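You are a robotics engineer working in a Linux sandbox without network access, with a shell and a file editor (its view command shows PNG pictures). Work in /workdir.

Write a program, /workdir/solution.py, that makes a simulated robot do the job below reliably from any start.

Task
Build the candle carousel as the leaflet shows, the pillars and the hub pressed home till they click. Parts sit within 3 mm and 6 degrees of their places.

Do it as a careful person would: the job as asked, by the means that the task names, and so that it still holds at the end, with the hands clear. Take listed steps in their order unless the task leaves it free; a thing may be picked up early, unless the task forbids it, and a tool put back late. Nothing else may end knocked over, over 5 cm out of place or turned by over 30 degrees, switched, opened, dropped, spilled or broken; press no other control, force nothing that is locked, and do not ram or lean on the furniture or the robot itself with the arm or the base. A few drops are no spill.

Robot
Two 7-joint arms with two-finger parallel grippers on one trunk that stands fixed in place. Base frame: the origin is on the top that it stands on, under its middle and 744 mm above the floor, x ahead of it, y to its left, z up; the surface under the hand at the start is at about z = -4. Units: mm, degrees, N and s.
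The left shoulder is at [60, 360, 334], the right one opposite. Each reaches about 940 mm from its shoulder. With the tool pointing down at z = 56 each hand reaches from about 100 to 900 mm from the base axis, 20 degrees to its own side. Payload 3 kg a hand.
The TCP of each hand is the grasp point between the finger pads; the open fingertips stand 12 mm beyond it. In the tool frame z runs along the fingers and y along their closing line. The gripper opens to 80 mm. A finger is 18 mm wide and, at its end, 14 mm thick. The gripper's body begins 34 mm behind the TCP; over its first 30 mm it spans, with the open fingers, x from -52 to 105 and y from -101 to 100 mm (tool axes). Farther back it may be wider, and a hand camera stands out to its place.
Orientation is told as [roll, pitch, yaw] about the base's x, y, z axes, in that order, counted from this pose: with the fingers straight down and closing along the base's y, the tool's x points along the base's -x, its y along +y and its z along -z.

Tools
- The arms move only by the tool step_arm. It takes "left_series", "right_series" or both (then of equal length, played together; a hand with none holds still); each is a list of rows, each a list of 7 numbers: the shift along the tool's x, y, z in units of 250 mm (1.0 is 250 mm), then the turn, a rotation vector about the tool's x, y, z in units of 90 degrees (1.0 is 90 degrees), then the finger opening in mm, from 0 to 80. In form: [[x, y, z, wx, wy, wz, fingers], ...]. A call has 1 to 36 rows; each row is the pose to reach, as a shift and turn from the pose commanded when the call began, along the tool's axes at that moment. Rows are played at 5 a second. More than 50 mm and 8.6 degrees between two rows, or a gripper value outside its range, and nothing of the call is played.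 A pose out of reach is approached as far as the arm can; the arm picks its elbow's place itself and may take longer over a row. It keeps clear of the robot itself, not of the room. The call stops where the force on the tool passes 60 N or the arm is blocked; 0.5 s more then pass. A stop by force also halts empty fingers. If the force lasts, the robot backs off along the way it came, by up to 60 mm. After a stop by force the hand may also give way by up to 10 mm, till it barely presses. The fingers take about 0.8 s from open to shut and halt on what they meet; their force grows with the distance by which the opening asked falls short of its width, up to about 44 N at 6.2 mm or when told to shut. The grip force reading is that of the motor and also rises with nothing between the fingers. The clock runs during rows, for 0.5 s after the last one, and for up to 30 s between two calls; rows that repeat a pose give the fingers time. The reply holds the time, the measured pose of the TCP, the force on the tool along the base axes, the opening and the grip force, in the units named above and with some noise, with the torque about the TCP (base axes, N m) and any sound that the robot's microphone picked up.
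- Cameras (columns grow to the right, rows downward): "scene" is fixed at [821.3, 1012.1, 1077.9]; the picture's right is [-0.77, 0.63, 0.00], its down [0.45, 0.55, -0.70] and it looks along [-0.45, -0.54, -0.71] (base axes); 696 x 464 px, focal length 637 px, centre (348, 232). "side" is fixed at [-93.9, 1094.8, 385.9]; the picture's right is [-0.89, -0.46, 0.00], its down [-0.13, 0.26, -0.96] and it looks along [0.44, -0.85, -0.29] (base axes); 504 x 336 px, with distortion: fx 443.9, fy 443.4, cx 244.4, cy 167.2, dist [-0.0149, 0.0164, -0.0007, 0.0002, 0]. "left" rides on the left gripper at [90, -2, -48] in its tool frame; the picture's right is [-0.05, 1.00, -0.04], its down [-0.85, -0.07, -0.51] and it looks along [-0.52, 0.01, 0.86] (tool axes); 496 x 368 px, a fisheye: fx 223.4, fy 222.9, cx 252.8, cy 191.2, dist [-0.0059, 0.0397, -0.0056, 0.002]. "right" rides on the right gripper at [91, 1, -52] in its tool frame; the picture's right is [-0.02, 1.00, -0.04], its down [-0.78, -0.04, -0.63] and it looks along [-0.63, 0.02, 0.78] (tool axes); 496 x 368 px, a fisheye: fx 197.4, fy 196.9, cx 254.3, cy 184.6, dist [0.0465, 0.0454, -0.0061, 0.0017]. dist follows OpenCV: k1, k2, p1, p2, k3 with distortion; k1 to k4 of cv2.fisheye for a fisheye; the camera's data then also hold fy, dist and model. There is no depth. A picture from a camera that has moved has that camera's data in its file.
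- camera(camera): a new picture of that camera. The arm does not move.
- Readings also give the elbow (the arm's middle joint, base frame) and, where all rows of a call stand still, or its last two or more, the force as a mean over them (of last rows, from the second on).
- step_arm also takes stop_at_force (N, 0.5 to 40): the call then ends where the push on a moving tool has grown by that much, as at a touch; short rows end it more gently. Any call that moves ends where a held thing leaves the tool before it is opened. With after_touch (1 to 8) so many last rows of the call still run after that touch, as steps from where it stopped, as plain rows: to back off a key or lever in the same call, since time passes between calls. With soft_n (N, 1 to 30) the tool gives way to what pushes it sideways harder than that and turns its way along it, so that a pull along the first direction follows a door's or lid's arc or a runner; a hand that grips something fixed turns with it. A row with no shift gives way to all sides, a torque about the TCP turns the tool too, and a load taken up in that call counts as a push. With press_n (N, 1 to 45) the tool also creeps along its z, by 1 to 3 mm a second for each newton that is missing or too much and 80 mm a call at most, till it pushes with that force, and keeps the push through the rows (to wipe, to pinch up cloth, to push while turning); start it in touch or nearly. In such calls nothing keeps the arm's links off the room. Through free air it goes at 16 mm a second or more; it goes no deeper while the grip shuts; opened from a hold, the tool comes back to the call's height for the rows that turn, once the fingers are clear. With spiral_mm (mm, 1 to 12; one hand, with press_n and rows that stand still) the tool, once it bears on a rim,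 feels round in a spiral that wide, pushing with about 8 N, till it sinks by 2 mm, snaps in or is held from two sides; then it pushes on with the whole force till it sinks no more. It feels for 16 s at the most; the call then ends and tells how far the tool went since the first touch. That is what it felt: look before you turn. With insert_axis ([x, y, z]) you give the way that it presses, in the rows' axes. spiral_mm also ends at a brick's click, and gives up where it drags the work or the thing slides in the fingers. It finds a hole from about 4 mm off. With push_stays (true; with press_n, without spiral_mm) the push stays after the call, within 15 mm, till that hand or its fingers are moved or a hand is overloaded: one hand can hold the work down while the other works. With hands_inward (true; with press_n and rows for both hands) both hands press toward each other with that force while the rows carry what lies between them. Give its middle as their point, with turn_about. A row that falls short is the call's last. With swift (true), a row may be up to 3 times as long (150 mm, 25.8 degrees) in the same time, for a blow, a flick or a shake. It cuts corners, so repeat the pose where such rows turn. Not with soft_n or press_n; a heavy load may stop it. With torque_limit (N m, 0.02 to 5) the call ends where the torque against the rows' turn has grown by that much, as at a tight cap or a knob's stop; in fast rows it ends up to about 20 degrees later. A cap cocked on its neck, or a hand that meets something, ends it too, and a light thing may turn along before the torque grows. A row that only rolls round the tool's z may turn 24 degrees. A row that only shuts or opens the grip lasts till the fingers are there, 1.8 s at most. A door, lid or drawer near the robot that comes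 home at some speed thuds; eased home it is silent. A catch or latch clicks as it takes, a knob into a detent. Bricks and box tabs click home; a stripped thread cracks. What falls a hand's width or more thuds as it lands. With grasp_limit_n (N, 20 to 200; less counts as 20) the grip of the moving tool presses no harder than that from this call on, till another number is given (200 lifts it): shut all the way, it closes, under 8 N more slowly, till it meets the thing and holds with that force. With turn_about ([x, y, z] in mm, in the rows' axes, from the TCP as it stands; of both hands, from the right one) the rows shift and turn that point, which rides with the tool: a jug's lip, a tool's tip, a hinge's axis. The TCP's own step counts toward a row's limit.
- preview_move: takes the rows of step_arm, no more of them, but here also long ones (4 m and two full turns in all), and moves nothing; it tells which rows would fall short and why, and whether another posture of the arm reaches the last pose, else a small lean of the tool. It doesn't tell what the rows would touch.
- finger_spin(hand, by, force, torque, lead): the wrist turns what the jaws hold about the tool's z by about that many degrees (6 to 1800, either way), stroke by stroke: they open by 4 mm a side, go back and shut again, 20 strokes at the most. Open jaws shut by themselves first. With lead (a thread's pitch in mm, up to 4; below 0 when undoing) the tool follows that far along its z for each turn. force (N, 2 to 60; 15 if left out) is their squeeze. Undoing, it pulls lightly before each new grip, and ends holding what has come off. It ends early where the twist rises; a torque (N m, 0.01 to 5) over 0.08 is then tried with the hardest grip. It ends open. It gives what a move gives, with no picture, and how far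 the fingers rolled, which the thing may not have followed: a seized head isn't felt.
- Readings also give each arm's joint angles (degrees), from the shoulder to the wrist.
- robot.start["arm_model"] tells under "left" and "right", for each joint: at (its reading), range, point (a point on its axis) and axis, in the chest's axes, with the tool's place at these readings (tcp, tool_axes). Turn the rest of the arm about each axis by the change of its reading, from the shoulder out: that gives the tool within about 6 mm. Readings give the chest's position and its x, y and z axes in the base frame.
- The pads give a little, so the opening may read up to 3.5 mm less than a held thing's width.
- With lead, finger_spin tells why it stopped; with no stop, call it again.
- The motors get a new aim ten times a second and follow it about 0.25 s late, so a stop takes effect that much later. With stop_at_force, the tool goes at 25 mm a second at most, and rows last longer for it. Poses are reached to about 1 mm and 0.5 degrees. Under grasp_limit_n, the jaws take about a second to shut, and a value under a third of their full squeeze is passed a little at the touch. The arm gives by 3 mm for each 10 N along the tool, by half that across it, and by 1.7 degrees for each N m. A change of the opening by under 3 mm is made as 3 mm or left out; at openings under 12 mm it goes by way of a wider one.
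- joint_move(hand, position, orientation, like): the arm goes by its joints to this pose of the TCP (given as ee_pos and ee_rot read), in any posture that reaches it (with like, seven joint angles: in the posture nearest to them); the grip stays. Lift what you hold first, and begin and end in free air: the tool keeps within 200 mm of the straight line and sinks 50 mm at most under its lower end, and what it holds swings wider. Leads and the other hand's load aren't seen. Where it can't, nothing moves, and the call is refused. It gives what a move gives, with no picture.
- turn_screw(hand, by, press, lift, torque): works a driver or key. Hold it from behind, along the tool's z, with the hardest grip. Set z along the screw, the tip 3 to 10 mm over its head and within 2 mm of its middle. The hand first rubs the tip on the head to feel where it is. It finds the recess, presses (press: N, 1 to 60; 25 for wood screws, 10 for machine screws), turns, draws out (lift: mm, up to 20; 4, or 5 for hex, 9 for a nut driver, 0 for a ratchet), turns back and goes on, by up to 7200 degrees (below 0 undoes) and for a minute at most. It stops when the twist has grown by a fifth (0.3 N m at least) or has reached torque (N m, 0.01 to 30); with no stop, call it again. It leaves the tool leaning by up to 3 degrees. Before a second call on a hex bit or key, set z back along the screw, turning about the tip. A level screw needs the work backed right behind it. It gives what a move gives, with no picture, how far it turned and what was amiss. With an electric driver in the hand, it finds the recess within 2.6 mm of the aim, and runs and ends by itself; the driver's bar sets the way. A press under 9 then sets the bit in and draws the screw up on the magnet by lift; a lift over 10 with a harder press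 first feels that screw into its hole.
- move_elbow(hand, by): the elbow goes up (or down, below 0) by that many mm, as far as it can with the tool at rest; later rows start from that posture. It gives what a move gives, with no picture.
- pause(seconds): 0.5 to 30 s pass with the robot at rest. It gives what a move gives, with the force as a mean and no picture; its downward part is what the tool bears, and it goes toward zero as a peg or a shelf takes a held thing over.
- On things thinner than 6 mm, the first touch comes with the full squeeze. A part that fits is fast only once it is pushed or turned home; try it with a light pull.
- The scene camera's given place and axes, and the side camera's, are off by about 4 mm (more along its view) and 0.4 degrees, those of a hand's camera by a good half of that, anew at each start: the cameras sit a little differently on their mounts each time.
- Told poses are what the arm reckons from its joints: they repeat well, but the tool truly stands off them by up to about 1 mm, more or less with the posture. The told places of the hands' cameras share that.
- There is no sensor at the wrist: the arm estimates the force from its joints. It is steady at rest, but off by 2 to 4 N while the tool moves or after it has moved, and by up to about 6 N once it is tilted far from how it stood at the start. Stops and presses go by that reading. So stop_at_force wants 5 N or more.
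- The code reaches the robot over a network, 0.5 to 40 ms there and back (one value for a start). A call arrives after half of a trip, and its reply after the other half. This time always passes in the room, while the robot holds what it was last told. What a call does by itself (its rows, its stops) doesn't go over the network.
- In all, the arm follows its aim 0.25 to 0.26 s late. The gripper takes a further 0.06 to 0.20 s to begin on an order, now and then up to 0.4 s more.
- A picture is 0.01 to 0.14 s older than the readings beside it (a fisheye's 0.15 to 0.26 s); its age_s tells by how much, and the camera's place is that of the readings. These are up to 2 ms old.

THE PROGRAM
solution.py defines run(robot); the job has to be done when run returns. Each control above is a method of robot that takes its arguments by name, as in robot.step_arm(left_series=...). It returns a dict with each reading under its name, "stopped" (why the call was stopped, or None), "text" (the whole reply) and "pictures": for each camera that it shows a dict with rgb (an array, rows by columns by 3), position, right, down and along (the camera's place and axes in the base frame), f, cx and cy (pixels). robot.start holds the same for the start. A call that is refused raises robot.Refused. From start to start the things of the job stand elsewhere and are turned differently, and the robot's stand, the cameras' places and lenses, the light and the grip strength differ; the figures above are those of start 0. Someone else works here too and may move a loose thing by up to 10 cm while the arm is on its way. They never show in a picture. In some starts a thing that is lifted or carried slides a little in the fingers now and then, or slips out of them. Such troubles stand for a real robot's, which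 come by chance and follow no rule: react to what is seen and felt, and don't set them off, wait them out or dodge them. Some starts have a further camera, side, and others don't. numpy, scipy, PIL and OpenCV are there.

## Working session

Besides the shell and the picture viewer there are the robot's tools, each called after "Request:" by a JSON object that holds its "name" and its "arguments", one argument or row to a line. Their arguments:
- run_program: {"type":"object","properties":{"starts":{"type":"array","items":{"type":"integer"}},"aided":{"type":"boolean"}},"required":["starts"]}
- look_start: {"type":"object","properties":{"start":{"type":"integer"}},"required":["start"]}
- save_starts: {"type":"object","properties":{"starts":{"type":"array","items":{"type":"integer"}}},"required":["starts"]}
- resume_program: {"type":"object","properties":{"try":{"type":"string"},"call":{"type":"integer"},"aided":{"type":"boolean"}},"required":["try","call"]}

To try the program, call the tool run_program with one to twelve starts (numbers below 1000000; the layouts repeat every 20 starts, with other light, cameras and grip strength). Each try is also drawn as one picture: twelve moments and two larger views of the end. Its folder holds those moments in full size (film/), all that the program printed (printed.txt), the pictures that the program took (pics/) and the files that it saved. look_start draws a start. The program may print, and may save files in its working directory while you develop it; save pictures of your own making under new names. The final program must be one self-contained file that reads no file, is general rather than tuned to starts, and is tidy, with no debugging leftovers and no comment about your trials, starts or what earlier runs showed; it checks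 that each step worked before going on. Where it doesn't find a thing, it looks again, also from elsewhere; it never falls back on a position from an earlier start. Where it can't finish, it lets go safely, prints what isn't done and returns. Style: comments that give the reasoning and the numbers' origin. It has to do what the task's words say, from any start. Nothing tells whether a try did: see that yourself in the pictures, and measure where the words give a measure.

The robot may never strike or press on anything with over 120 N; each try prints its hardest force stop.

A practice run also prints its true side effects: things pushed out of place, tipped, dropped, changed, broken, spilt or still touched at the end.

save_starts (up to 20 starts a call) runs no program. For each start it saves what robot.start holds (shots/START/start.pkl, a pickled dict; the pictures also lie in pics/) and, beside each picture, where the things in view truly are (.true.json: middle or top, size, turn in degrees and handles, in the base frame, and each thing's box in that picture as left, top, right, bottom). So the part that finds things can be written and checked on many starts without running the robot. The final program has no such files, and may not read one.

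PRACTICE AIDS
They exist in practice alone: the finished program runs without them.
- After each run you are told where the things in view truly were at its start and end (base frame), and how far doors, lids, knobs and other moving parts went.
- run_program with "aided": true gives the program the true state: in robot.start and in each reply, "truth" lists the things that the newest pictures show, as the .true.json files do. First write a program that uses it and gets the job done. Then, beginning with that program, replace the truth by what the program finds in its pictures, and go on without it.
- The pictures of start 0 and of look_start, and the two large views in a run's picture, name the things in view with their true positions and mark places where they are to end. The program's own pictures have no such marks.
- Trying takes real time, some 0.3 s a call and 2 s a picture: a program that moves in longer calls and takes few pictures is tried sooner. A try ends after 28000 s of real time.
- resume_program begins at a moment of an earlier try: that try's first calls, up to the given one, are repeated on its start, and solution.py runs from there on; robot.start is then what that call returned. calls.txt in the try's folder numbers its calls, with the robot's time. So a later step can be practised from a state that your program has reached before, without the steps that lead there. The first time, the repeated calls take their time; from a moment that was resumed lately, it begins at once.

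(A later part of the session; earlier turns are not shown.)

```bash
cd /workdir/dev && cat > t100.py <<'EOF'
import pickle,numpy as np,glob
np.set_printoptions(suppress=True,linewidth=200)
for run in ['042_start7','043_start30','047_start57','048_start60','049_start60','051_start72','051_start81','054_start91','056_start4071']:
    try: L=pickle.load(open(f'/workdir/runs/{run}/log.pkl','rb'))
    except Exception as e: print(run,e); continue
    last=None; seen=0
    for i,(nm,a,o) in enumerate(L):
        if isinstance(o,dict) and 'left_ee_pos' in o: last=o
        if nm=='joint_move' and not isinstance(o,dict):
            seen+=1
            if seen>3: continue
            h=a['hand']; ot='left' if h=='right' else 'right'
            print(run,i,h,str(o)[:30],'from',np.round(last[h+'_ee_pos']),np.round(last[h+'_joint angles']),'to',np.round(a['position']),np.round(a['orientation']),np.round(a['like']),'other',np.round(last[ot+'_ee_pos']))
EOF
python3 t100.py; cat hooks.py | head -120
```

```text
042_start7 287 right it found no way there; nothing from [448.  35. 144.] [ 48.  38.   2.  91. -12.  90. -13.] to [287. 283. 138.] [  0.  15. -42.] [ 69.  35.  -0. 100.  22.  42.  95.] other [240. 690. 470.]
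043_start30 164 right it found no way there; nothing from [425.  46. 276.] [  44.    3.    4.  123.   -0.   54. -103.] to [219. 230. 443.] [ -0.  -0. 132.] [ 75.   9.  -0.  91.   0.  80. -57.] other [240. 690. 470.]
047_start57 378 right it found no way there; nothing from [ 671. -341.  384.] [ -2.   4.   6. 108.  -6.  59. -76.] to [366. 353. 182.] [  -0.   20. -132.] [  67.   41.    0.   86.  -11.   34. -152.] other [240. 690. 470.]
048_start60 306 left it found no way there; nothing from [348. 492. 223.] [ -83.  -33.   44.  159. -129.  -28.  -44.] to [527. 303. 319.] [ 41. -12. -56.] [-14. -24.  19. 156. -51.  14.   1.] other [ 240. -690.  470.]
048_start60 307 left it found no way there; nothing from [348. 492. 223.] [ -83.  -33.   44.  159. -129.  -28.  -44.] to [560. 622. 524.] [ 63.  20. -37.] [-48. -21.  22. 130. -64.  31. -27.] other [ 240. -690.  470.]
049_start60 5 left it found no way there; nothing from [279. 502. 230.] [ -61.  -34.   18.  164. -152.  -26.  -31.] to [489. 392. 317.] [ 49.  12. -78.] [-23. -29.  10. 159. -93.   3.  -4.] other [ 240. -690.  470.]
049_start60 6 left it found no way there; nothing from [279. 502. 230.] [ -61.  -34.   18.  164. -152.  -26.  -31.] to [556. 606. 520.] [ 66.  18. -38.] [-32. -22.   9. 132. -76.  32. -17.] other [ 240. -690.  470.]
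051_start72 418 right it found no way there; nothing from [392.   8. 188.] [ 44.  12.   1. 123.   8.  63.  18.] to [369. 347. 181.] [  -0.   20. -144.] [  67.   41.    0.   85.  -17.   37. -136.] other [240. 690. 470.]
051_start81 274 left it found no way there; nothing from [535. 324. 279.] [ -7. -16.   9. 152. -76.  18. -22.] to [353.  63. 279.] [  0.  28. 122.] [  13.   -8.   21.  135. -151.  -30.  -46.] other [ 241. -690.  470.]
054_start91 373 right it found no way there; nothing from [405. 155. 226.] [ 53.  14.   2. 120.   8.  34. -44.] to [346. 350. 186.] [  -0.   25. -120.] [  69.   38.   -1.   94.   -8.   23. -165.] other [240. 690. 470.]
054_start91 377 right it found no way there; nothing from [369. 315. 278.] [ 64.  39.   2.  69.  -1.  71. -52.] to [347. 348. 186.] [  -0.   25. -120.] [  69.   38.   -1.   95.   -8.   23. -166.] other [240. 690. 470.]
054_start91 381 right it found no way there; nothing from [370. 313. 279.] [ 64.  39.   2.  70.  -1.  71. -52.] to [347. 348. 186.] [  -0.   25. -120.] [  69.   38.   -1.   95.   -8.   23. -166.] other [240. 690. 470.]
056_start4071 140 right it found no way there; nothing from [228.  38. 232.] [ 64. -12.   5. 149. -13.  41.  86.] to [229.  37. 192.] [ 0. 71. 70.] [ 68.  37.  -0.  94.  -2. 119.  -2.] other [240. 690. 470.]
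056_start4071 141 right it found no way there; nothing from [228.  38. 232.] [ 64. -12.   5. 149. -13.  41.  86.] to [229.  37. 192.] [ 0. 71. 70.] [ 68.  37.  -0.  94.  -2. 119.  -2.] other [240. 690. 470.]
056_start4071 142 right it found no way there; nothing from [228.  38. 232.] [ 64. -12.   5. 149. -13.  41.  86.] to [229.  37. 192.] [ 0. 71. 70.] [ 68.  37.  -0.  94.  -2. 119.  -2.] other [240. 690. 470.]


# ======================= DEV HOOKS =======================
import pickle, sys, time, traceback, base64, zlib, io, os, builtins
np.set_printoptions(suppress=True, precision=2, linewidth=200)
class Rec:
    def __init__(s, robot, n0=0):
        s.r=robot; s.start=robot.start; s.Refused=robot.Refused; s.log=[('start',None,robot.start)]; s.n=n0; s.clock=0; s.truth=robot.start.get('truth')
    def __getattr__(s, name):
        def f(**k):
            s.n+=1
            try: o=getattr(s.r,name)(**k)
            except s.Refused as e: s.log.append((name,k,str(e))); raise
            if name!='camera': o={a:b for a,b in o.items() if a not in('pictures','truth')}
            else: s.truth=o.get('truth'); o['pictures'][k['camera']]['n']=s.n
            s.clock=o.get('clock',s.clock); s.log.append((name,k,o))
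            extra=[l for l in o['text'].split('\n') if l.startswith('heard')]
            if o.get('stopped') or extra: D('>>',name,o.get('stopped'),extra)
            return o
        return f
REC=None; SNAPS={}; SIGHTS=[]
def D(*a): builtins.print(f'[{REC.n} {REC.clock:.0f}s]',*a)
def print(*a): D('!!',*a)
def P(T): return f'{T[:3,3].round(1)} lean {lean_of(T):.1f} yaw {bearing(T[:3,0]):.1f}'
def wrapm(cls,name):
    def deco(f):
        old=getattr(cls,name); setattr(cls,name,lambda s,*a,**k:f(old,s,*a,**k))
    return deco
TN={'carousel base':'base','spindle':'spindle','carousel disc':'disc','fir tree':'tree','toadstool':'toadstool','wooden bell':'bell','three-armed crown':'crown','vane':'vane','small red candle':'candle'}
def TR(thing):
    c=[t for t in REC.truth or [] if TN.get(t['name'])==thing.kind]
    if not c: return ''
    t=min(c,key=lambda t:norm(vec(*t['centre'])-thing.middle)); return f"| true mid-mine {(vec(*t['centre'])-thing.middle).round(1)} foot {t['foot_top_z'][0]} tilt {t['tilt']} yaw {t['yaw']}"
@wrapm(View,'__init__')
def _(old,s,camera,picture,opening): old(s,camera,picture,opening); s.n=picture.get('n')
@wrapm(Sighting,'__init__')
def _(old,s,members,views,guess,*a,**k):
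    old(s,members,views,guess,*a,**k); s.views=views; Sighting.last=s
def keep(tag,S):
    if os.environ.get('REPLAY'): SIGHTS.append((REC.n,tag,S))
@wrapm(Builder,'sight')
def _(old,s,thing,views,*a,**k):
    T=thing.pose; S=None
    try: S=old(s,thing,views,*a,**k); return S
    finally:
        S=S or Sighting.last; keep(thing.kind,S)
        D('  sight',thing.kind,f'agr {S.agreement:.2f} n {S.count} d',(S.pose-T)[:3,3].round(1),'rot',turn_of(S.pose[:3,:3]@T[:3,:3].T).round(1),('in seat '+P(inverse(thing.seat.pose)@S.pose)) if thing.seat else '',TR(thing))
@wrapm(Builder,'sits_right')
def _(old,s,thing,views,*a,**k):
    ok,S=old(s,thing,views,*a,**k); keep(thing.kind,S)
    D('  check' if ok else '!! check',thing.kind,f'agr {S.agreement:.2f} n {S.count}','in seat '+P(inverse(thing.seat.pose)@S.pose),TR(thing)); return ok,S
@wrapm(Builder,'sight_held')
def _(old,s,view,*a,**k):
    arm=s.arm; th=arm.held; T=th.local; S=None
    try: S=old(s,view,*a,**k); return S
    finally:
        S=S or Sighting.last; keep('held '+th.kind,S); L=inverse(view.tool)@S.pose; M=L@inverse(T)
        D('  held' if len(S.views)<2 else '!! side',th.kind,f'agr {S.agreement:.2f} n {S.count} tcp',M[:3,3].round(1),'rot',turn_of(M[:3,:3]).round(1),'foot',(L-T)[:3,3].round(1),'w',arm.width,TR(th))
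@wrapm(Arm,'feel')
def _(old,s,goal,*a,**k):
    F=s.force; r=old(s,goal,*a,**k); D('  feel','miss',(s.pose-goal)[:3,3].round(1),'dF',(s.force-F).round(1)); return r
for nm in ('pick','place'):
    @wrapm(Builder,nm)
    def _(old,s,stand,*grip,nm=nm):
        a=stand.arm; D(nm.upper(),(a.held or stand.subject).kind,a.name,stand.tool[:3,3].round(),f'yaw {wrap(bearing(stand.tool[:3,1])-90):.0f} tilt {np.degrees(np.arcsin(stand.tool[2,0])):.0f} cost {stand.cost:.1f} q',stand.posture.round(),f'cpu {time.process_time():.0f}')
        r=old(s,stand,*grip)
        if nm=='pick': D('  width',a.width,'exp',round(grip[0].width*s.world.scale,1))
        return r
@wrapm(Builder,'press')
def _(old,s,arm,*a):
    z=arm.pose[2,3]; n=len(REC.log); T=arm.pose
    try: return old(s,arm,*a)
    finally: D('  press',[(round(float(o[arm.name+'_ee_pos'][2]-z),1),round(o[arm.name+'_wrist_force'][2])) for _,_,o in REC.log[n-1:] if arm.name+'_ee_pos' in o],(arm.pose-T)[:3,3].round(1),arm.force)
@wrapm(Lookout,'adopt')
def _(old,s,T,size):
    old(s,T,size); D('  adopt',P(T),'scale',round(s.world.scale,4),[(inverse(a.camera.told)@a.camera.mount)[:3,3].round(1) for a in s.arms],TR(s.world.the('base')))
@wrapm(World,'search')
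def _(old,s,kind,*a,**k):
    t=time.process_time(); r=old(s,kind,*a,**k); D('  search',kind,k,[(P(S.pose),round(float(S.agreement),2)) if s.surveyed else S.pose[:3,3].round().tolist() for S in r],f'{time.process_time()-t:.1f}s'); return r
@wrapm(World,'rack_has_risen')
def _(old,s,thing,*a):
    r=old(s,thing,*a); D('  rack',thing.kind,r); return r
class Pk(pickle.Pickler):
    def persistent_id(s,o):
        if isinstance(o,Rec): return 'REC'
        if isinstance(o,type) and globals().get(o.__name__) is o and o.__module__==Thing.__module__: return o.__name__
class Un(pickle.Unpickler):
    def persistent_load(s,k):
        if k=='Source': Source.__new__.__defaults__=(None,)
        if k=='Grip': return type('G5',(Grip,),{'__new__':lambda c,*a:Grip(*a[:5])})
        return globals()[k]
def snap(b):
    for a in b.arms: a._hands.clear()
    f=io.BytesIO(); Pk(f).dump(b); return zlib.compress(f.getvalue())
class Stop(BaseException): pass
@wrapm(Builder,'slide_tray')
def _(old,s,path,back):
    SNAPS[REC.n]=snap(s); D('SLIDE',P(s.world.the('tray').pose),[(T-s.world.the('tray').pose)[:2,3].round() for T in path]); return old(s,path,back)
@wrapm(Builder,'free_vanes')
def _(old,s,seats):
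    SNAPS[REC.n]=snap(s)
    if seats[0].kind==STOP_AT: raise Stop()
    return old(s,seats)
@wrapm(Builder,'__init__')
def _(old,s,robot):
    global BUILDER
    BUILDER=s
    if not RESUME: return old(s,robot)
    s.__dict__=Un(io.BytesIO(zlib.decompress(base64.b64decode(RESUME[1])))).load().__dict__; Lookout.survey=lambda s:None
    upgrade(s)
def upgrade(s):
    w=s.world
    for o,d in [(s,dict(tray_way_back=None)),(w,dict(failures=[]))]+[(a,dict(known_width=a.width,barred=np.zeros((0,4)))) for a in s.arms]+[(t.shape,dict(scale=1)) for t in w.things]+[(t,dict(clutter=np.zeros((0,3)))) for t in w.things]:
        for k,v in d.items(): o.__dict__.setdefault(k,v)
    w.resize(w.scale)
    if s.source:
        for g in [SIDE_GRIP,*sum(FOOT_GRIPS.values(),[])]:
            if repr(g)==repr(s.source.grip): s.source=s.source._replace(grip=g)
    if not w.all('tray'):
        v=min((t for t in w.all('vane') if t.parent is None),key=lambda t:t.pose[0,3]); yaw=bearing(v.pose[:3,0])+90
```

```bash
cd /workdir && grep -n "staged" src/*.py dev/hooks.py dev/kinsim.py | cut -c1-200; sed -n 120,175p dev/hooks.py | cut -c1-220; cat dev/kinsim.py | cut -c1-200 | head -90
```

```text
src/g_world.py:29:        self.staged = False  # it has been put down once to be gripped anew
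src/h_arm.py:48:            thing.lost, thing.staged = True, False
src/k_build.py:130:        if kind in SPOTS and not things[0].staged and not (move.place and move.place.cost < 20):
src/k_build.py:370:        thing.staged = not seat.depth
dev/kinsim.py:64:            DROP=None; th.attach(None); th.pose=home; th.pose=drop(s.world,th,th.middle,30); th.lost=True; th.staged=False; stand.arm.grip(30)
        v=min((t for t in w.all('vane') if t.parent is None),key=lambda t:t.pose[0,3]); yaw=bearing(v.pose[:3,0])+90
        w.things.append(Thing('tray',w.shapes['tray'],upright(vec(*v.pose[:2,3],w.table)+polar(125*w.scale,yaw),yaw)))
    w.__dict__.setdefault('right_edge',w.the('tray').skin[:,1].min()-200)
real_run=run
def run(robot):
    global REC
    REC=Rec(robot,RESUME[0] if RESUME else 0)
    try: real_run(REC); D('RETURNED')
    except Stop: D('STOPPED')
    except Exception: builtins.print(traceback.format_exc()[-1200:])
    if not os.environ.get('REPLAY'):
        pickle.dump(REC.log,open('log.pkl','wb')); pickle.dump(SNAPS,open('snaps.pkl','wb')); builtins.print(' '*3000)
"kinsim.py from to [drop|kind] [v]: plans and travels on jittered layouts with an ideal robot and no vision"
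import sys,glob,pickle,types,time,subprocess,os,io,zlib,traceback
p=f'/tmp/ks_{os.getpid()}.py'; subprocess.run(['python3','/workdir/dev/build.py','final','out='+p],capture_output=True)
H=open('/workdir/dev/hooks.py').read()
exec(compile(open(p).read(),p,'exec')); exec(H[H.index('class Un('):H.index('def snap(')]); exec(H[H.index('def upgrade('):H.index('real_run=')])
import builtins; np.set_printoptions(suppress=True,precision=1,linewidth=200)
LAY={}
for f in sorted(glob.glob('/workdir/runs/019_*/snaps.pkl')+glob.glob('/workdir/runs/02[16]_*/snaps.pkl')+glob.glob('/workdir/runs/033_*/snaps.pkl')): LAY[int(f.split('start')[1].split('/')[0])%20]=f
MODE=sys.argv[3] if len(sys.argv)>3 else ''; V='v' in sys.argv[3:]
class Fake:
    class Refused(Exception): pass
    def reply(s,stopped=None):
        o={'stopped':stopped}
        for a in B.arms:
            T=s.T[a.name]; o.update({a.name+'_ee_rot':Rotation.from_matrix(T[:3,:3]@FINGERS_DOWN).as_euler('xyz',degrees=True),a.name+'_ee_pos':T[:3,3],a.name+'_joint angles':s.q[a.name],a.name+'_wris
        return o
    def pause(s,seconds): return s.reply()
    def joint_move(s,hand,position,orientation,like):
        a=B.arms[hand=='right']; s.q[hand]=vec(*like); s.T[hand]=a.chain.forward(s.q[hand])[0]; return s.reply()
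    def step_arm(s,**k):
        hand='left' if 'left_series' in k else 'right'; a=B.arms[hand=='right']; T0=s.T[hand]
        for r in np.array(k[hand+'_series']):
            T=T0@pose(r[:3]*250,turn(r[3:6]*90)); q=a.chain.solve(T,s.q[hand])
            if q is None:
                if V: builtins.print('     stuck',T0[:3,3],s.T[hand][:3,3],T[:3,3],s.q[hand],[f.name for f in traceback.extract_stack()[-7:-3]])
                break
            s.q[hand],s.T[hand],s.w[hand]=q,T,r[6] or s.shut[hand]
        return s.reply()
LOG=[]
def print(*a):
    LOG.append(' '.join(map(str,a)))
    if V: builtins.print('   ',*a)
NS=types.SimpleNamespace
Arm.look=lambda s:NS(); Lookout.watch=lambda s,a:NS(); Builder.sight=lambda s,t,v:NS(pose=t.pose); Builder.check=lambda s,*a:None
Builder.sight_held=lambda s,*a,**k:None; Builder.press=lambda s,a,seat:a.heard.add('snap')
if os.environ.get('ACROSS'):
    def sh(s,*a,**k):
        t=time.process_time(); o=s.arm.other; P=[]; Arm.look=lambda a:P.append((a.pose[:3,3].round(),a.joints.round())) or NS()
        v=o.look_across(s.arm.held.middle); builtins.print(s.arm.held.kind[:4],round(norm(P[0][0]-s.arm.held.middle)) if v else 'NONE',f'{time.process_time()-t:.0f}s',end='; ')
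    Builder.sight_held=sh
def loc(s,t,views,*a): t.lost=not views; return bool(views)
Lookout.locate=loc; World.rack_has_risen=lambda *a:False
opick,oplace=Builder.pick,Builder.place
def drop(w,th,centre,spread,standing=False):
    sh=th.shape
    for _ in range(500):
        if standing: T=upright(th.pose[:3,3]*UP,rng.uniform(0,360))
        else:
            rests=[d for d in sh.rests if (abs(d[2])<0.7 or th.kind in THREADED+('vane',))]
            R=turn(UP*rng.uniform(0,360))@turn_onto(rests[rng.integers(len(rests))]+1e-6,-UP)
            T=pose((*-(R@sh.middle)[:2],w.table+4.8-(sh.skin@R[2]).min()),R)
        T=shifted(T,(*(centre[:2]+rng.normal(size=2)*spread),0)); spread*=1.01
        b=w.obstacles([th,w.the('tray')]); tr=w.the('tray')
        if sh.distance(apply(inverse(T),b[:,:3])).min()>(8 if standing else 0.5) and tr.shape.distance(apply(inverse(tr.pose)@T,sh.skin)).min()>-1.5 and apply(T,sh.skin)[:,0].min()>170: return T
    return th.pose
def pick(s,stand,grip):
    global DROP
    th=stand.subject; COST.append((round(stand.cost+stand.strain),'pick '+th.kind))
    if V: builtins.print('PICK',th.kind,stand.arm.name,stand.tool[:3,3].round(),stand.tool[:3,2],round(stand.cost,1),round(stand.strain,1),stand.posture.round(),grip.point)
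    home=th.pose; opick(s,stand,grip)
    if DROP and th.kind==DROP[0]:
        DROP[1]-=1
        if DROP[1]<0:
            DROP=None; th.attach(None); th.pose=home; th.pose=drop(s.world,th,th.middle,30); th.lost=True; th.staged=False; stand.arm.grip(30)
            raise Slipped(f'DROP {th.kind} {th.middle.round()} z {th.pose[:3,2]}')
def place(s,stand):
    k=stand.arm.held.kind; COST.append((round(stand.cost+stand.strain),'place '+k))
    if V: builtins.print('PLACE',k,stand.arm.name,stand.tool[:3,3].round(),stand.tool[:3,2],round(stand.cost,1),round(stand.strain,1),stand.posture.round())
    oplace(s,stand)
    if KIND and not DROP and all(t.seat in s.seats.values() for kk in (SPOTS if KIND in SPOTS else [KIND]) for t in s.world.all(kk)): raise Done()
otake=Builder.take_hold
def take(s,stand,grip): REC.shut[stand.arm.name]=grip.width*s.world.scale-1; otake(s,stand,grip)
Builder.take_hold=take
class Done(BaseException): pass
Builder.pick,Builder.place=pick,place
ok=0
for seed in range(int(sys.argv[1]),int(sys.argv[2])):
    rng=np.random.default_rng(seed); REC=Fake(); S=pickle.load(open(LAY.get(seed%20,LAY[3]),'rb')); B=Un(io.BytesIO(zlib.decompress(S[min(S)]))).load(); upgrade(B); w=B.world
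    B.lookout=Lookout(w,B.arms)
    REC.q={a.name:a.joints for a in B.arms}; REC.T={a.name:a.pose for a in B.arms}; REC.w={a.name:a.width for a in B.arms}; REC.shut={}
    if seed>=20:
        figs=[w.the(k) for k in SPOTS]; ps=[t.pose for t in figs]
        for t,i in zip(figs,rng.permutation(3)): t.pose=ps[i]
        for t in figs+w.all('hub')+w.all('disc'):
            for _ in range(20):
                T=shifted(t.pose,(*rng.uniform(-10,10,2),0))
                if t.shape.distance(apply(inverse(T),w.obstacles([t,w.the('tray')])[:,:3])).min()>14: t.pose=T; break
        for k in ('base','disc','hub'): w.the(k).pose=w.the(k).pose@upright((0,0,0),rng.uniform(0,360))
        M=upright((*rng.uniform(-15,15,2),0),rng.uniform(-1.5,1.5))
        for t in w.things: t.pose=M@t.pose
```

```bash
cd /workdir && grep -n "staged\|refused\|barred" src/*.py | cut -c1-170
```

```text
src/g_world.py:29:        self.staged = False  # it has been put down once to be gripped anew
src/h_arm.py:25:        self.barred = np.zeros((0, 4))  # a ball round the point to which the robot found no way
src/h_arm.py:39:            raise Refused(f"{control} was refused: {refusal}") from None
src/h_arm.py:48:            thing.lost, thing.staged = True, False
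src/h_arm.py:141:        return np.vstack([self.fixtures(), self.barred, other + (0, 0, 0, BERTH), np.c_[load, np.zeros(len(load))]])
src/h_arm.py:254:                self.barred = self.barred[:0]
src/h_arm.py:267:        self.barred = self.barred[:0]
src/h_arm.py:278:            if len(self.barred):  # another way did no better, so the tool is led along this one row by row
src/h_arm.py:280:            self.barred = vec(*T[:3, 3], 40)[None]
src/k_build.py:130:        if kind in SPOTS and not things[0].staged and not (move.place and move.place.cost < 20):
src/k_build.py:370:        thing.staged = not seat.depth
```

```bash
cd /workdir && cp -r src src_bak_056 && cd dev && python3 - <<'EOF'
from ed import *
sub('h_','''        self.barred = np.zeros((0, 4))  # a ball round the point to which the robot found no way
''','''        self.refused = False  # since the last arrival, the robot has found no way to some point
        self.barred = np.zeros((0, 4))  # a ball round that point
''')
sub('h_','''            if not (first and route):
                self.barred = self.barred[:0]
                raise Failed(f"the {self.name} arm has no free way")
''','''            if not (first and route):
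                if not len(self.barred):
                    raise Failed(f"the {self.name} arm has no free way")
                self.barred = self.barred[:0]
                return self.travel(posture)
''')
sub('h_','''        self.barred = self.barred[:0]
        if down:''','''        self.refused, self.barred = False, self.barred[:0]
        if down:''')
sub('h_','''            if len(self.barred):  # another way did no better, so the tool is led along this one row by row
''','''            if self.refused:  # there is no better way, so the tool is led along this one row by row
''')
sub('h_','''            self.barred = vec(*T[:3, 3], 40)[None]
''','''            self.refused, self.barred = True, vec(*T[:3, 3], 40)[None]
''')
sub('h_','thing.lost, thing.staged = True, False','thing.lost, thing.stages = True, []')
sub('g_','''        self.staged = False  # it has been put down once to be gripped anew
''','''        self.stages = []  # the sockets on which it has been put down to be gripped anew
''')
sub('k_','        thing.staged = not seat.depth\n','        thing.stages = [] if seat.depth else [*thing.stages, seat]\n')
span('k_','        # The sockets are free till the pillars come.\n','    def next_pick','''        # The sockets are free till the pillars come.
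        sockets = [pose(polar(PILLAR_RING, angle, 39.5) * world.scale) for angle in (90, 210, 330)]
        stages = [Seat(kind, world.the("base"), socket, 0, 60) for socket in sockets
                  if not any(np.allclose(socket, stage.local) for stage in part.stages)]
        if kind != "disc":
            move = plan_move(world, arms, things, goals, GRIPS[kind])
            direct = kind not in SPOTS or part.stages or (move.place and move.place.cost < 20)
        elif part.seat or (part.parent and self.source.grip is SIDE_GRIP):
            if (move := plan_move(world, arms, things, goals, [SIDE_GRIP])).cost > 35:
                goals[0].period = 6  # it spins freely, so the turn that the leaflet shows is only the first choice
                move = plan_move(world, arms, things, goals, [SIDE_GRIP])
            direct = move.cost < DETOUR + 10 or not part.seat
        else:  # on the tray it lies too low for the side grip
            move, direct = NO_MOVE, False
        detour = NO_MOVE if direct else plan_move(world, arms, things, stages, GRIPS[kind])
        return detour if detour.place else move

''')
sub('k_','''        world, kind = self.world, things[0].kind
        goals =''','''        world, part, kind = self.world, things[0], things[0].kind
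        goals =''')
sub('/workdir/dev/hooks.py','dict(known_width=a.width,','dict(refused=False,known_width=a.width,')
sub('/workdir/dev/hooks.py','(t,dict(clutter=np.zeros((0,3))))','(t,dict(clutter=np.zeros((0,3)),stages=[t.seat] if t.seat and t.__dict__.get("staged") else []))')
sub('/workdir/dev/kinsim.py','th.staged=False','th.stages=[]')
EOF
cd /workdir && python3 dev/build.py resume=056_start4071:137 stop=toadstool
```

```text
2618 lines
```

Request:
{"name": "resume_program", "arguments": {
  "try": "056_start4071",
  "call": 137
}}

```text
start 4071: the program ran to its end; ended at 248 s after 52 calls; force stops 0; side effects: the hand isn't clear of cc spindle; picture: runs/057_start4071/film.png
truly, at the start (base frame, mm): carousel base middle [292.0, 6.0, 19.0], turned -56.0 degrees; spindle middle [450.0, 229.0, 103.0], turned -84.0 degrees; carousel disc middle [238.0, 236.0, 18.0], turned 77.0 degrees; fir tree middle [194.0, 299.0, 31.0], turned 100.0 degrees; toadstool middle [243.0, 348.0, 25.0], turned 46.0 degrees; wooden bell middle [210.0, 407.0, 26.0], turned 171.0 degrees; three-armed crown middle [462.0, -297.0, 22.0], turned 91.0 degrees; vane middle [266.0, -424.0, 25.0], turned -92.0 degrees; vane middle [313.0, -426.0, 25.0], turned -92.0 degrees; vane middle [360.0, -428.0, 25.0], turned -92.0 degrees; vane middle [406.0, -430.0, 25.0], turned -92.0 degrees; vane middle [453.0, -432.0, 25.0], turned -92.0 degrees; vane middle [500.0, -434.0, 25.0], turned -92.0 degrees; small red candle middle [345.0, 350.0, 37.0], turned 69.0 degrees; small red candle middle [350.0, 305.0, 37.0], turned -65.0 degrees; small red candle middle [354.0, 261.0, 37.0], turned -138.0 degrees
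truly, at the end (base frame, mm): carousel base middle [292.0, 6.0, 19.0], turned -56.0 degrees; spindle middle [294.0, 8.0, 119.0], turned -123.0 degrees; carousel disc middle [293.0, 7.0, 62.0], turned -152.0 degrees; fir tree middle [194.0, 299.0, 31.0], turned 100.0 degrees; toadstool middle [243.0, 348.0, 25.0], turned 46.0 degrees; wooden bell middle [210.0, 407.0, 26.0], turned 171.0 degrees; three-armed crown middle [462.0, -297.0, 22.0], turned 91.0 degrees; vane middle [266.0, -424.0, 25.0], turned -92.0 degrees; vane middle [313.0, -426.0, 25.0], turned -92.0 degrees; vane middle [360.0, -428.0, 25.0], turned -92.0 degrees; vane middle [406.0, -430.0, 25.0], turned -92.0 degrees; vane middle [453.0, -432.0, 25.0], turned -92.0 degrees; vane middle [500.0, -434.0, 25.0], turned -92.0 degrees; small red candle middle [345.0, 350.0, 37.0], turned 69.0 degrees; small red candle middle [350.0, 305.0, 37.0], turned -65.0 degrees; small red candle middle [354.0, 261.0, 37.0], turned -138.0 degrees
```

```bash
cd /workdir && dev/pp.sh 057_start4071 0 999 200
```

```text
[137 0s] PICK disc right [229. 38. 62.] yaw 70 tilt 71 cost 15.4 q [ 68. 46. -0. 93. -2. 112. -2.] cpu 1
[140 190s] !! Setback with the disc: joint_move was refused: it found no way there; nothing moved
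[140 190s] PICK disc right [229. 38. 62.] yaw 70 tilt 71 cost 25.4 q [ 68. 46. -0. 93. -2. 112. -2.] cpu 4
[145 199s] sight disc agr 0.92 n 204 d [ 1.8 1.1 -0.8] rot [-0. -0.1 -0.4] in seat [ 0.6 -0.6 -0.8] lean 0.1 yaw -120.3 
[147 202s] feel miss [ 0.4 0.3 -0. ] dF [ 0.8 -2.1 1.1]
[149 203s] sight disc agr 0.94 n 542 d [ 0.2 -0.1 -0.4] rot [-0.1 -0.1 0.1] in seat [ 0.4 -0.6 -1.1] lean 0.2 yaw -120.1 
[153 207s] width 15.3 exp 15.9
[153 207s] PLACE disc right [292. 9. 73.] yaw -26 tilt 71 cost 10.8 q [ 34. 7. -0. 131. 55. 94. 35.] cpu 5
[158 213s] held disc agr 0.94 n 367 tcp [-0.2 0. 0.2] rot [-0.1 0. -0.8] foot [-0.2 0.4 0.2] w 15.3 
[166 221s] sight spindle agr 0.86 n 61 d [ 0.1 -0.2 -0.1] rot [-1.7 -1.9 0. ] in seat [-0.2 -0.1 -0.1] lean 0.7 yaw 0.0 
[172 225s] held disc agr 0.94 n 366 tcp [-0. -0. -0.] rot [ 0.2 -0. -0.1] foot [-0. 0. -0.1] w 15.3 
[177 232s] feel miss [-0.3 -0.1 0.4] dF [0.2 1.1 1.8]
[178 233s] feel miss [ 0.9 -0.6 -0.3] dF [ 0. -0.3 -1.4]
[179 239s] feel miss [-0.7 0.5 0.1] dF [ 0.5 -1.1 0.4]
[184 244s] feel miss [-0.1 0.1 0.3] dF [-0.9 0.3 1.7]
[189 248s] check disc agr 0.96 n 290 in seat [ 0.3 -0.5 -0.5] lean 1.3 yaw 144.7 
[189 248s] sight spindle agr 0.82 n 63 d [-0.3 -0.1 -0.4] rot [ -0.9 1. -64.2] in seat [-0.4 0.2 -0.4] lean 1.9 yaw -64.2 
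[189 248s] STOPPED
 
```

```bash
cd /workdir && cat > dev/x_stage.py <<'EOF'
@wrapm(Builder,'pick')
def _(old,s,stand,grip):
    if grip is SIDE_GRIP and len(stand.subject.stages)<2: raise Failed('forced')
    return old(s,stand,grip)
EOF
python3 dev/build.py resume=056_start4071:137 stop=toadstool extra=dev/x_stage.py; dev/pp.sh 056_start5092 0 120 230; cat dev/pics.py
```

```text
2622 lines
[31 34s] search base {} [[347.0, -147.0, -12.0]] 1.0s
[31 34s] adopt [ 349.2 -146.3 -4.2] lean 0.0 yaw 15.3 scale 0.9243 [array([2. , 3.2, 1.6]), array([ 1.1, -1.8, -1.5])] 
[31 34s] adopt [ 347.1 -145.7 -6.8] lean 0.0 yaw 15.4 scale 0.9306 [array([2. , 3.2, 1.6]), array([ 1.1, -1.7, -1.1])] 
[31 34s] search leaflet {} [[549.0, -92.0, -7.0]] 1.1s
[31 34s] search leaflet {} [[549.0, -93.0, -7.0]] 1.1s
[31 34s] search leaflet {} [] 1.0s
[31 34s] search leaflet {} [[549.0, -94.0, -7.0]] 1.1s
[31 34s] search leaflet {} [] 1.0s
[31 34s] search leaflet {} [[551.0, -99.0, -7.0]] 1.1s
[31 34s] search leaflet {} [] 1.1s
[31 34s] search disc {} [[276.0, 125.0, -2.0]] 0.8s
[31 34s] search crown {} [[398.0, -323.0, 3.0]] 0.5s
[31 34s] search hub {} [[275.0, -436.0, -2.0]] 0.5s
[31 34s] search vane {} [[452.0, -493.0, 6.0], [497.0, -482.0, 6.0], [361.0, -516.0, 7.0], [270.0, -538.0, 6.0]] 2.8s
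[31 34s] search pillar {} [[467.0, 303.0, -1.0], [464.0, 206.0, -1.0], [465.0, 255.0, -1.0]] 1.8s
[31 34s] search tree {} [[224.0, 244.0, -3.0]] 0.6s
[31 34s] search candle {} [[377.0, 247.0, -2.0], [373.0, 158.0, -2.0], [375.0, 202.0, -2.0]] 0.8s
[31 34s] search toadstool {} [[231.0, 300.0, -3.0]] 0.7s
[31 34s] search bell {} [[300.0, 254.0, -3.0]] 0.8s
[31 34s] search block {} [[460.0, 110.0, -1.0]] 2.0s
[31 34s] search spindle {} [[461.0, 111.0, -1.0]] 2.1s
[31 34s] search tray {} [[385.0, -510.0, -7.0]] 1.2s
[57 84s] search vane {} [] 3.4s
[85 120s] search vane {} [] 4.6s
[91 134s] search vane {} [] 1.2s
[91 134s] search vane {'fallen': True} [] 3.0s
[97 146s] search vane {} [[633.0, -50.0, 7.0]] 1.6s
[97 146s] search vane {'fallen': True} [[575.0, -179.0, 53.0]] 7.0s
[104 166s] search vane {} [] 1.1s
[104 166s] search vane {'fallen': True} [] 3.2s
[110 178s] search vane {} [] 1.5s
[110 178s] search vane {'fallen': True} [] 7.5s
 
"pics.py run:n,n,.. ... -> v/a.png (rotated by 180)"
import sys,pickle,cv2,numpy as np
ims=[]
for a in sys.argv[1:]:
    r,ns=a.split(':'); log=pickle.load(open(f'/workdir/runs/{r}/log.pkl','rb'))
    P={p['n']:p for n,k,o in log if n=='camera' for p in o['pictures'].values()}
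    for n in ns.split(','):
        im=P[int(n)]['rgb'][::-1,::-1,::-1].copy(); cv2.putText(im,f'{r} {n}',(3,14),0,.5,(0,255,255)); ims.append(im)
c=min(3,len(ims)); ims+=[0*ims[0]]*(-len(ims)%c)
cv2.imwrite('/workdir/v/a.png',np.vstack([np.hstack(ims[i:i+c]) for i in range(0,len(ims),c)]))
```

Request:
{"name": "resume_program", "arguments": {
  "try": "056_start4071",
  "call": 137
}}

```text
start 4071: the program ran to its end; ended at 282 s after 82 calls; force stops 0; side effects: none; picture: runs/058_start4071/film.png
truly, at the start (base frame, mm): carousel base middle [292.0, 6.0, 19.0], turned -56.0 degrees; spindle middle [450.0, 229.0, 103.0], turned -84.0 degrees; carousel disc middle [238.0, 236.0, 18.0], turned 77.0 degrees; fir tree middle [194.0, 299.0, 31.0], turned 100.0 degrees; toadstool middle [243.0, 348.0, 25.0], turned 46.0 degrees; wooden bell middle [210.0, 407.0, 26.0], turned 171.0 degrees; three-armed crown middle [462.0, -297.0, 22.0], turned 91.0 degrees; vane middle [266.0, -424.0, 25.0], turned -92.0 degrees; vane middle [313.0, -426.0, 25.0], turned -92.0 degrees; vane middle [360.0, -428.0, 25.0], turned -92.0 degrees; vane middle [406.0, -430.0, 25.0], turned -92.0 degrees; vane middle [453.0, -432.0, 25.0], turned -92.0 degrees; vane middle [500.0, -434.0, 25.0], turned -92.0 degrees; small red candle middle [345.0, 350.0, 37.0], turned 69.0 degrees; small red candle middle [350.0, 305.0, 37.0], turned -65.0 degrees; small red candle middle [354.0, 261.0, 37.0], turned -138.0 degrees
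truly, at the end (base frame, mm): carousel base middle [292.0, 6.0, 19.0], turned -56.0 degrees; spindle middle [294.0, 8.0, 119.0], turned -126.0 degrees; carousel disc middle [293.0, 7.0, 62.0], turned -116.0 degrees; fir tree middle [194.0, 299.0, 31.0], turned 100.0 degrees; toadstool middle [243.0, 348.0, 25.0], turned 46.0 degrees; wooden bell middle [210.0, 407.0, 26.0], turned 171.0 degrees; three-armed crown middle [462.0, -297.0, 22.0], turned 91.0 degrees; vane middle [266.0, -424.0, 25.0], turned -92.0 degrees; vane middle [313.0, -426.0, 25.0], turned -92.0 degrees; vane middle [360.0, -428.0, 25.0], turned -92.0 degrees; vane middle [406.0, -430.0, 25.0], turned -92.0 degrees; vane middle [453.0, -432.0, 25.0], turned -92.0 degrees; vane middle [500.0, -434.0, 25.0], turned -92.0 degrees; small red candle middle [345.0, 350.0, 37.0], turned 69.0 degrees; small red candle middle [350.0, 305.0, 37.0], turned -65.0 degrees; small red candle middle [354.0, 261.0, 37.0], turned -138.0 degrees
```

```bash
cd /workdir && dev/pp.sh 058_start4071 0 999 150 | grep "PICK\|PLACE\|!!"; cd dev; python3 - <<'EOF'
import pickle
L=pickle.load(open('/workdir/runs/056_start5092/log.pkl','rb'))
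print([(p['n'],k['camera'][0]) for n,k,o in L if n=='camera' for p in o['pictures'].values()][:70])
EOF
cd ..; rm -f v/a.png; python3 dev/pics.py 056_start5092:$(python3 - <<'EOF'
import pickle
L=pickle.load(open('/workdir/runs/056_start5092/log.pkl','rb'))
a=[p['n'] for n,k,o in L if n=='camera' for p in o['pictures'].values()]
print(','.join(map(str,a[2:8])))
EOF
)
```

```text
[137 0s] !! Setback with the disc: forced
[137 0s] !! Setback with the disc: forced
[137 0s] !! Setback with the disc: forced
[137 0s] PICK disc right [229. 38. 68.] yaw 100 tilt -0 cost 0.3 q [ 67. 5. -0. 150. 0. 24. -33.] cpu 11
[150 213s] PLACE disc right [297. -61. 67.] yaw 40 tilt 0 cost 0.1 q [ 52. 4. -0. 159. 0. 17. 11.] cpu 12
[171 232s] PICK disc right [296. -61. 62.] yaw -26 tilt 71 cost 1.1 q [ 28. 25. 0. 133. 50. 84. 17.] cpu 13
[187 248s] PLACE disc right [293. 6. 74.] yaw -26 tilt 71 cost 9.4 q [ 34. 7. -0. 131. 55. 95. 35.] cpu 13
[(7, 'l'), (10, 'l'), (14, 'l'), (17, 'l'), (22, 'r'), (25, 'r'), (28, 'r'), (31, 'r'), (34, 'r'), (37, 'r'), (40, 'r'), (43, 'r'), (48, 'l'), (51, 'l'), (54, 'l'), (57, 'l'), (62, 'r'), (65, 'r'), (68, 'r'), (71, 'r'), (76, 'l'), (79, 'l'), (82, 'l'), (85, 'l'), (88, 'l'), (91, 'l'), (94, 'l'), (97, 'l'), (101, 'l'), (104, 'l'), (107, 'l'), (110, 'l'), (115, 'r'), (118, 'r'), (121, 'r'), (124, 'r'), (129, 'l'), (132, 'l'), (135, 'l'), (138, 'l'), (143, 'r'), (146, 'r'), (149, 'r'), (152, 'r'), (157, 'l'), (160, 'l'), (163, 'l'), (166, 'l'), (172, 'r'), (176, 'r'), (180, 'r'), (184, 'r'), (191, 'l'), (195, 'l'), (199, 'l'), (203, 'l'), (208, 'l'), (212, 'l'), (220, 'l'), (223, 'l'), (229, 'l'), (238, 'l'), (246, 'r'), (250, 'r'), (258, 'r'), (262, 'r'), (265, 'r'), (269, 'r'), (275, 'r'), (285, 'r')]
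```

View /workdir/v/a.png

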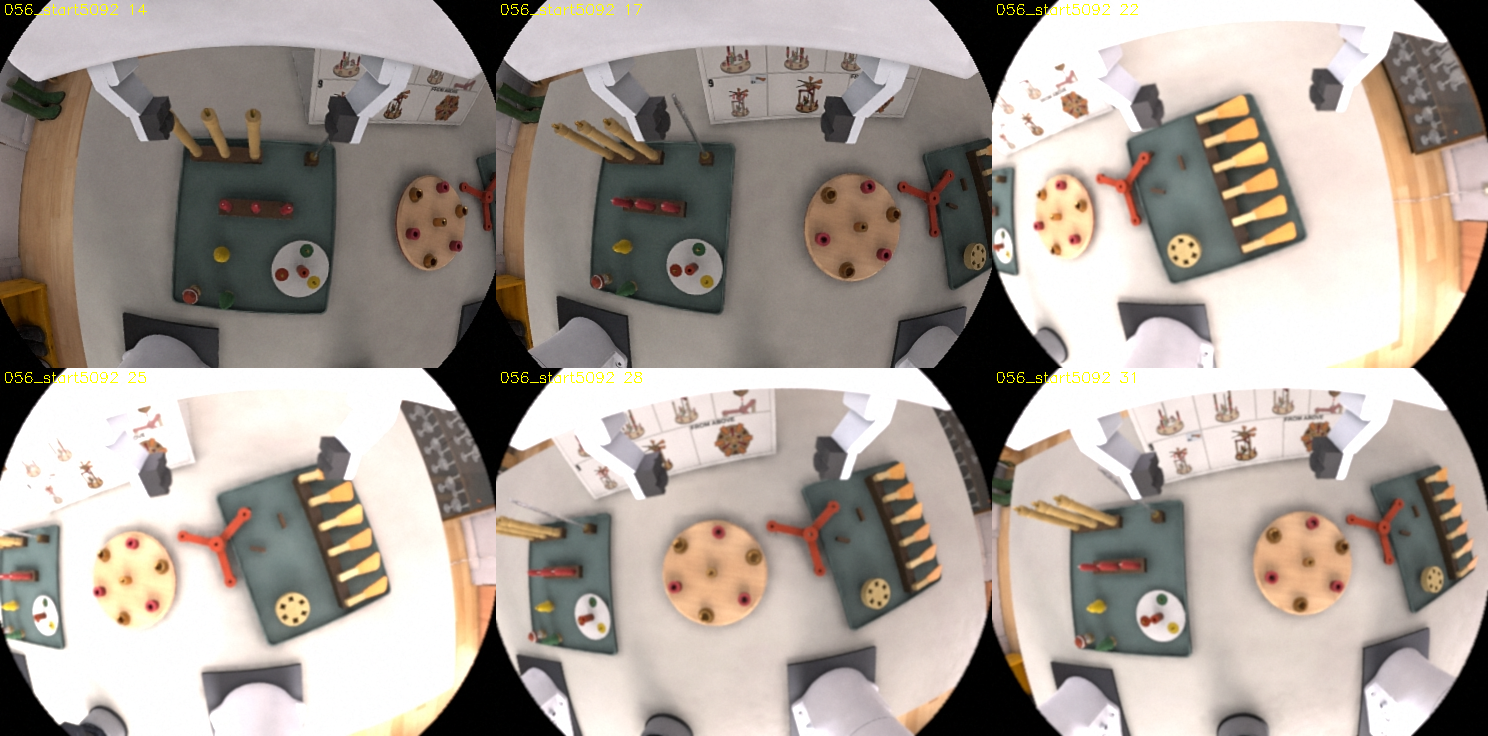

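```bash
cd /workdir/dev && cat > t101.py <<'EOF'
from views import views
G,b,V=views('056_start5092'); np=G['np']; w=b.world
print([a.camera.gains for a in b.arms])
for th in w.things: print(th.kind,th.pose[:3,3].round(),end='; ')
print()
for n in (22,25,28,34,37,40,62,65,68):
    v=V[n]; out=[]
    for kind in ('vane','hub','base'):
        th=w.all(kind)[0]
        pts=th.skin[::7]; d,p=v.cast(th.shape,th.pose,pts)
        px=v.pixels(pts); ok=v.shows(px)
        for paint in ('wood','orange'):
            m=ok&(p==G['PAINT'][paint])
            if m.sum()>5:
                raw=G['View'].sample(v.raw.astype(np.float32),px[m]); t=np.median(G['View'].sample(v.tint,px[m]),0)
                out.append(f"{kind}/{paint} {np.percentile(raw,70,axis=0).round()} h{np.degrees(np.arctan2(t[1],t[0])):.0f} s{np.hypot(*t[:2]):.2f}")
    print(n,f'{(v.raw[...,0]>250).mean():.2f}',' | '.join(out))
print(V[22].raw[368-100:368-135:-1,496-240].tolist())
EOF
python3 t101.py; grep -n "vane" -A8 ../src/e_parts.py | head -40
cat > t102.py <<'EOF'
import pickle,glob,numpy as np
for f in sorted(glob.glob('/workdir/runs/05[1456]_*/log.pkl')+glob.glob('/workdir/runs/04[78]_*/log.pkl')):
    L=pickle.load(open(f,'rb')); o={}
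    for h in ('left','right'):
        P=[p['rgb'][60:300:2,130:370:2] for n,k,r in L if n=='camera' and k['camera']==h for p in r['pictures'].values()]
        o[h]=round(100*max([((p[...,0]>250)&(p[...,2]<200)).mean() for p in P]),1)
    print(f.split('/')[3],o['left'],o['right'],end=' | ')
EOF
python3 t102.py
```

```text
[array([0.95, 1.  , 1.04]), array([0.94, 1.  , 1.04])]
base [ 348. -145.   -8.]; leaflet [546. -91.  -7.]; disc [275. 127.  -3.]; crown [ 398. -322.    3.]; hub [ 275. -436.   -3.]; vane [ 451. -493.    7.]; vane [ 497. -482.    7.]; vane [ 361. -515.    7.]; vane [ 270. -538.    7.]; pillar [466. 304.  -2.]; pillar [463. 208.  -2.]; pillar [464. 256.  -2.]; tree [223. 246.  -3.]; candle [376. 248.  -3.]; candle [372. 159.  -2.]; candle [374. 204.  -3.]; toadstool [230. 301.  -3.]; bell [298. 256.  -3.]; spindle [459. 112.  -2.]; tray [ 385. -510.   -7.]; vane [638. -53.   7.]; vane [ 328. -612.  -23.]; 
22 0.54 vane/wood [230. 180. 118.] h-64 s0.31 | vane/orange [195. 143.  93.] h-59 s0.46 | hub/wood [215. 183. 136.] h-74 s0.25 | base/wood [255. 233. 191.] h-65 s0.17
25 0.60 vane/wood [240. 200. 139.] h-64 s0.30 | vane/orange [210. 154. 109.] h-61 s0.42 | hub/wood [246. 215. 154.] h-78 s0.28 | base/wood [254. 240. 198.] h-73 s0.18
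28 0.12 vane/wood [183. 147.  98.] h-59 s0.32 | vane/orange [180. 141. 111.] h-51 s0.38 | hub/wood [182. 152. 111.] h-72 s0.30 | base/wood [224. 175. 148.] h-49 s0.23
34 0.67 vane/wood [232. 183. 124.] h-63 s0.32 | vane/orange [208. 156. 104.] h-63 s0.45 | hub/wood [237. 206. 151.] h-80 s0.24 | base/wood [255. 253. 219.] h-107 s0.11
37 0.65 vane/wood [236. 202. 147.] h-64 s0.29 | vane/orange [150. 145. 146.] h106 s0.04 | hub/wood [255. 239. 169.] h-85 s0.28 | base/wood [255. 254. 216.] h-96 s0.13
40 0.30 vane/wood [201. 162. 108.] h-60 s0.31 | vane/orange [212. 164. 130.] h-51 s0.38 | hub/wood [184. 154. 117.] h-73 s0.28 | base/wood [245. 193. 161.] h-50 s0.20
62 0.64 vane/wood [253. 235. 173.] h-83 s0.27 | vane/orange [227. 172. 109.] h-63 s0.40 | hub/wood [247. 222. 165.] h-80 s0.27 | base/wood [255. 254. 220.] h-91 s0.12
65 0.65 vane/wood [248. 226. 160.] h-74 s0.26 | vane/orange [235. 184. 122.] h-67 s0.38 | hub/wood [239. 213. 160.] h-81 s0.28 | base/wood [255. 254. 228.] h-102 s0.11
68 0.29 vane/wood [212. 163. 113.] h-63 s0.28 | vane/orange [207. 150. 112.] h-53 s0.33 | hub/wood [208. 175. 125.] h-71 s0.31 | base/wood [252. 200. 170.] h-46 s0.22
[[183, 145, 105], [227, 173, 113], [251, 192, 115], [255, 200, 111], [255, 204, 110], [255, 206, 111], [255, 208, 111], [255, 208, 112], [254, 204, 109], [255, 204, 111], [255, 200, 109], [255, 201, 109], [255, 200, 111], [255, 197, 109], [255, 192, 106], [255, 188, 107], [248, 182, 110], [206, 152, 96], [142, 108, 72], [88, 73, 55], [68, 66, 57], [64, 67, 61], [65, 68, 64], [65, 68, 63], [65, 68, 62], [67, 66, 57], [81, 69, 53], [116, 88, 58], [175, 126, 79], [226, 161, 96], [251, 179, 99], [255, 184, 97], [255, 186, 95], [255, 185, 93], [255, 185, 94]]
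42:def vane_solids():
43-    """The blade points along x and is pitched about it."""
44-    blade = [(x, side * y, z) for x, y in ((32, 9.2), (86.2, 19.7), (90.7, 18), (93.8, 13.5))
45-             for side in (-1, 1) for z in (-1, 1)]
46-    return (box("wood", (-4, 4), (-4, 4), (0, 17.5)) + box("wood", (-5, 34.8), (-6, 6), (17.5, 31))
47-            + hull("orange", apply(pose((0, 0, 24.6), turn((30.4, 0, 0))), blade)))
48-
49-
50-def leaflet_solids():
--
61:    """The right tray. Its origin is under the middle of the vanes' rack, which runs along x."""
62-    solids = box("tray", (-156, 156), (-116, 165), (0, 5)) + box("brown", (-136.5, 136.5), (-11, 11), (5, 31.5))
63-    for xs, ys in (((-156, -152), (-116, 165)), ((152, 156), (-116, 165)),
64-                   ((-156, 156), (-116, -112)), ((-156, 156), (161, 165))):
65-        solids += box("tray", xs, ys, (0, 14.7))
66-    return solids
67-
68-
69-COLLAR = rod("brass", 7, 26.8, 30)
--
87:    "vane": vane_solids(),
88-}
89-
90-
91-def finger_shape(opening):
92-    """The fingers and the gripper's body as its camera sees them."""
93-    solids = hull("white", [(sx * x, sy * 103, z) for sx in (-1, 1) for sy in (-1, 1)
94-                            for x, z in ((16, -34), (21, -45), (22, -100))])
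95-    for side in (-1, 1):
047_start47 0.0 0.0 | 047_start50 0.1 0.8 | 047_start51 0.5 4.0 | 047_start52 0.0 0.2 | 047_start53 0.0 0.0 | 047_start54 0.4 0.9 | 047_start55 0.1 0.0 | 047_start57 0.1 1.5 | 047_start58 0.0 2.4 | 047_start59 0.1 3.5 | 047_start67 0.0 0.0 | 047_start69 0.0 0.0 | 048_start60 39.7 0.0 | 048_start61 0.0 0.0 | 048_start62 0.2 0.0 | 048_start63 0.6 0.0 | 048_start64 1.8 0.2 | 048_start65 0.2 0.9 | 048_start66 5.4 0.0 | 048_start68 0.0 0.0 | 048_start70 0.0 7.9 | 048_start71 2.1 1.8 | 051_start72 0.0 0.0 | 051_start73 0.0 0.4 | 051_start74 0.0 0.0 | 051_start75 0.0 0.0 | 051_start76 0.0 0.0 | 051_start77 0.1 0.0 | 051_start78 0.0 0.8 | 051_start79 0.0 0.0 | 051_start80 0.0 0.0 | 051_start81 0.1 0.0 | 051_start82 0.0 0.0 | 051_start83 0.0 4.5 | 054_start84 0.0 0.2 | 054_start85 0.0 0.0 | 054_start86 0.0 0.0 | 054_start87 0.0 0.0 | 054_start88 0.0 1.2 | 054_start89 0.0 8.7 | 054_start90 0.0 0.1 | 054_start91 0.0 0.2 | 054_start92 0.0 0.0 | 054_start93 0.0 0.5 | 054_start94 0.0 0.0 | 054_start95 0.0 0.0 | 055_start101 0.2 0.0 | 055_start102 0.0 0.0 | 055_start103 0.0 0.1 | 055_start104 0.0 0.0 | 055_start105 0.0 2.8 | 055_start106 0.0 0.0 | 055_start107 0.4 0.1 | 055_start120 0.0 0.3 | 055_start96 0.0 0.1 | 055_start97 0.0 6.8 | 055_start98 0.2 0.5 | 055_start99 0.2 0.1 | 056_start1008 0.2 0.0 | 056_start10197 0.0 0.3 | 056_start20218 0.0 0.0 | 056_start2029 0.0 0.0 | 056_start30239 1.5 0.3 | 056_start3050 0.0 0.0 | 056_start4071 0.0 0.0 | 056_start5092 0.1 52.5 | 056_start6113 0.0 0.3 | 056_start7134 0.2 0.0 | 056_start8155 0.0 0.0 | 056_start9176 0.0 0.0 | 
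```

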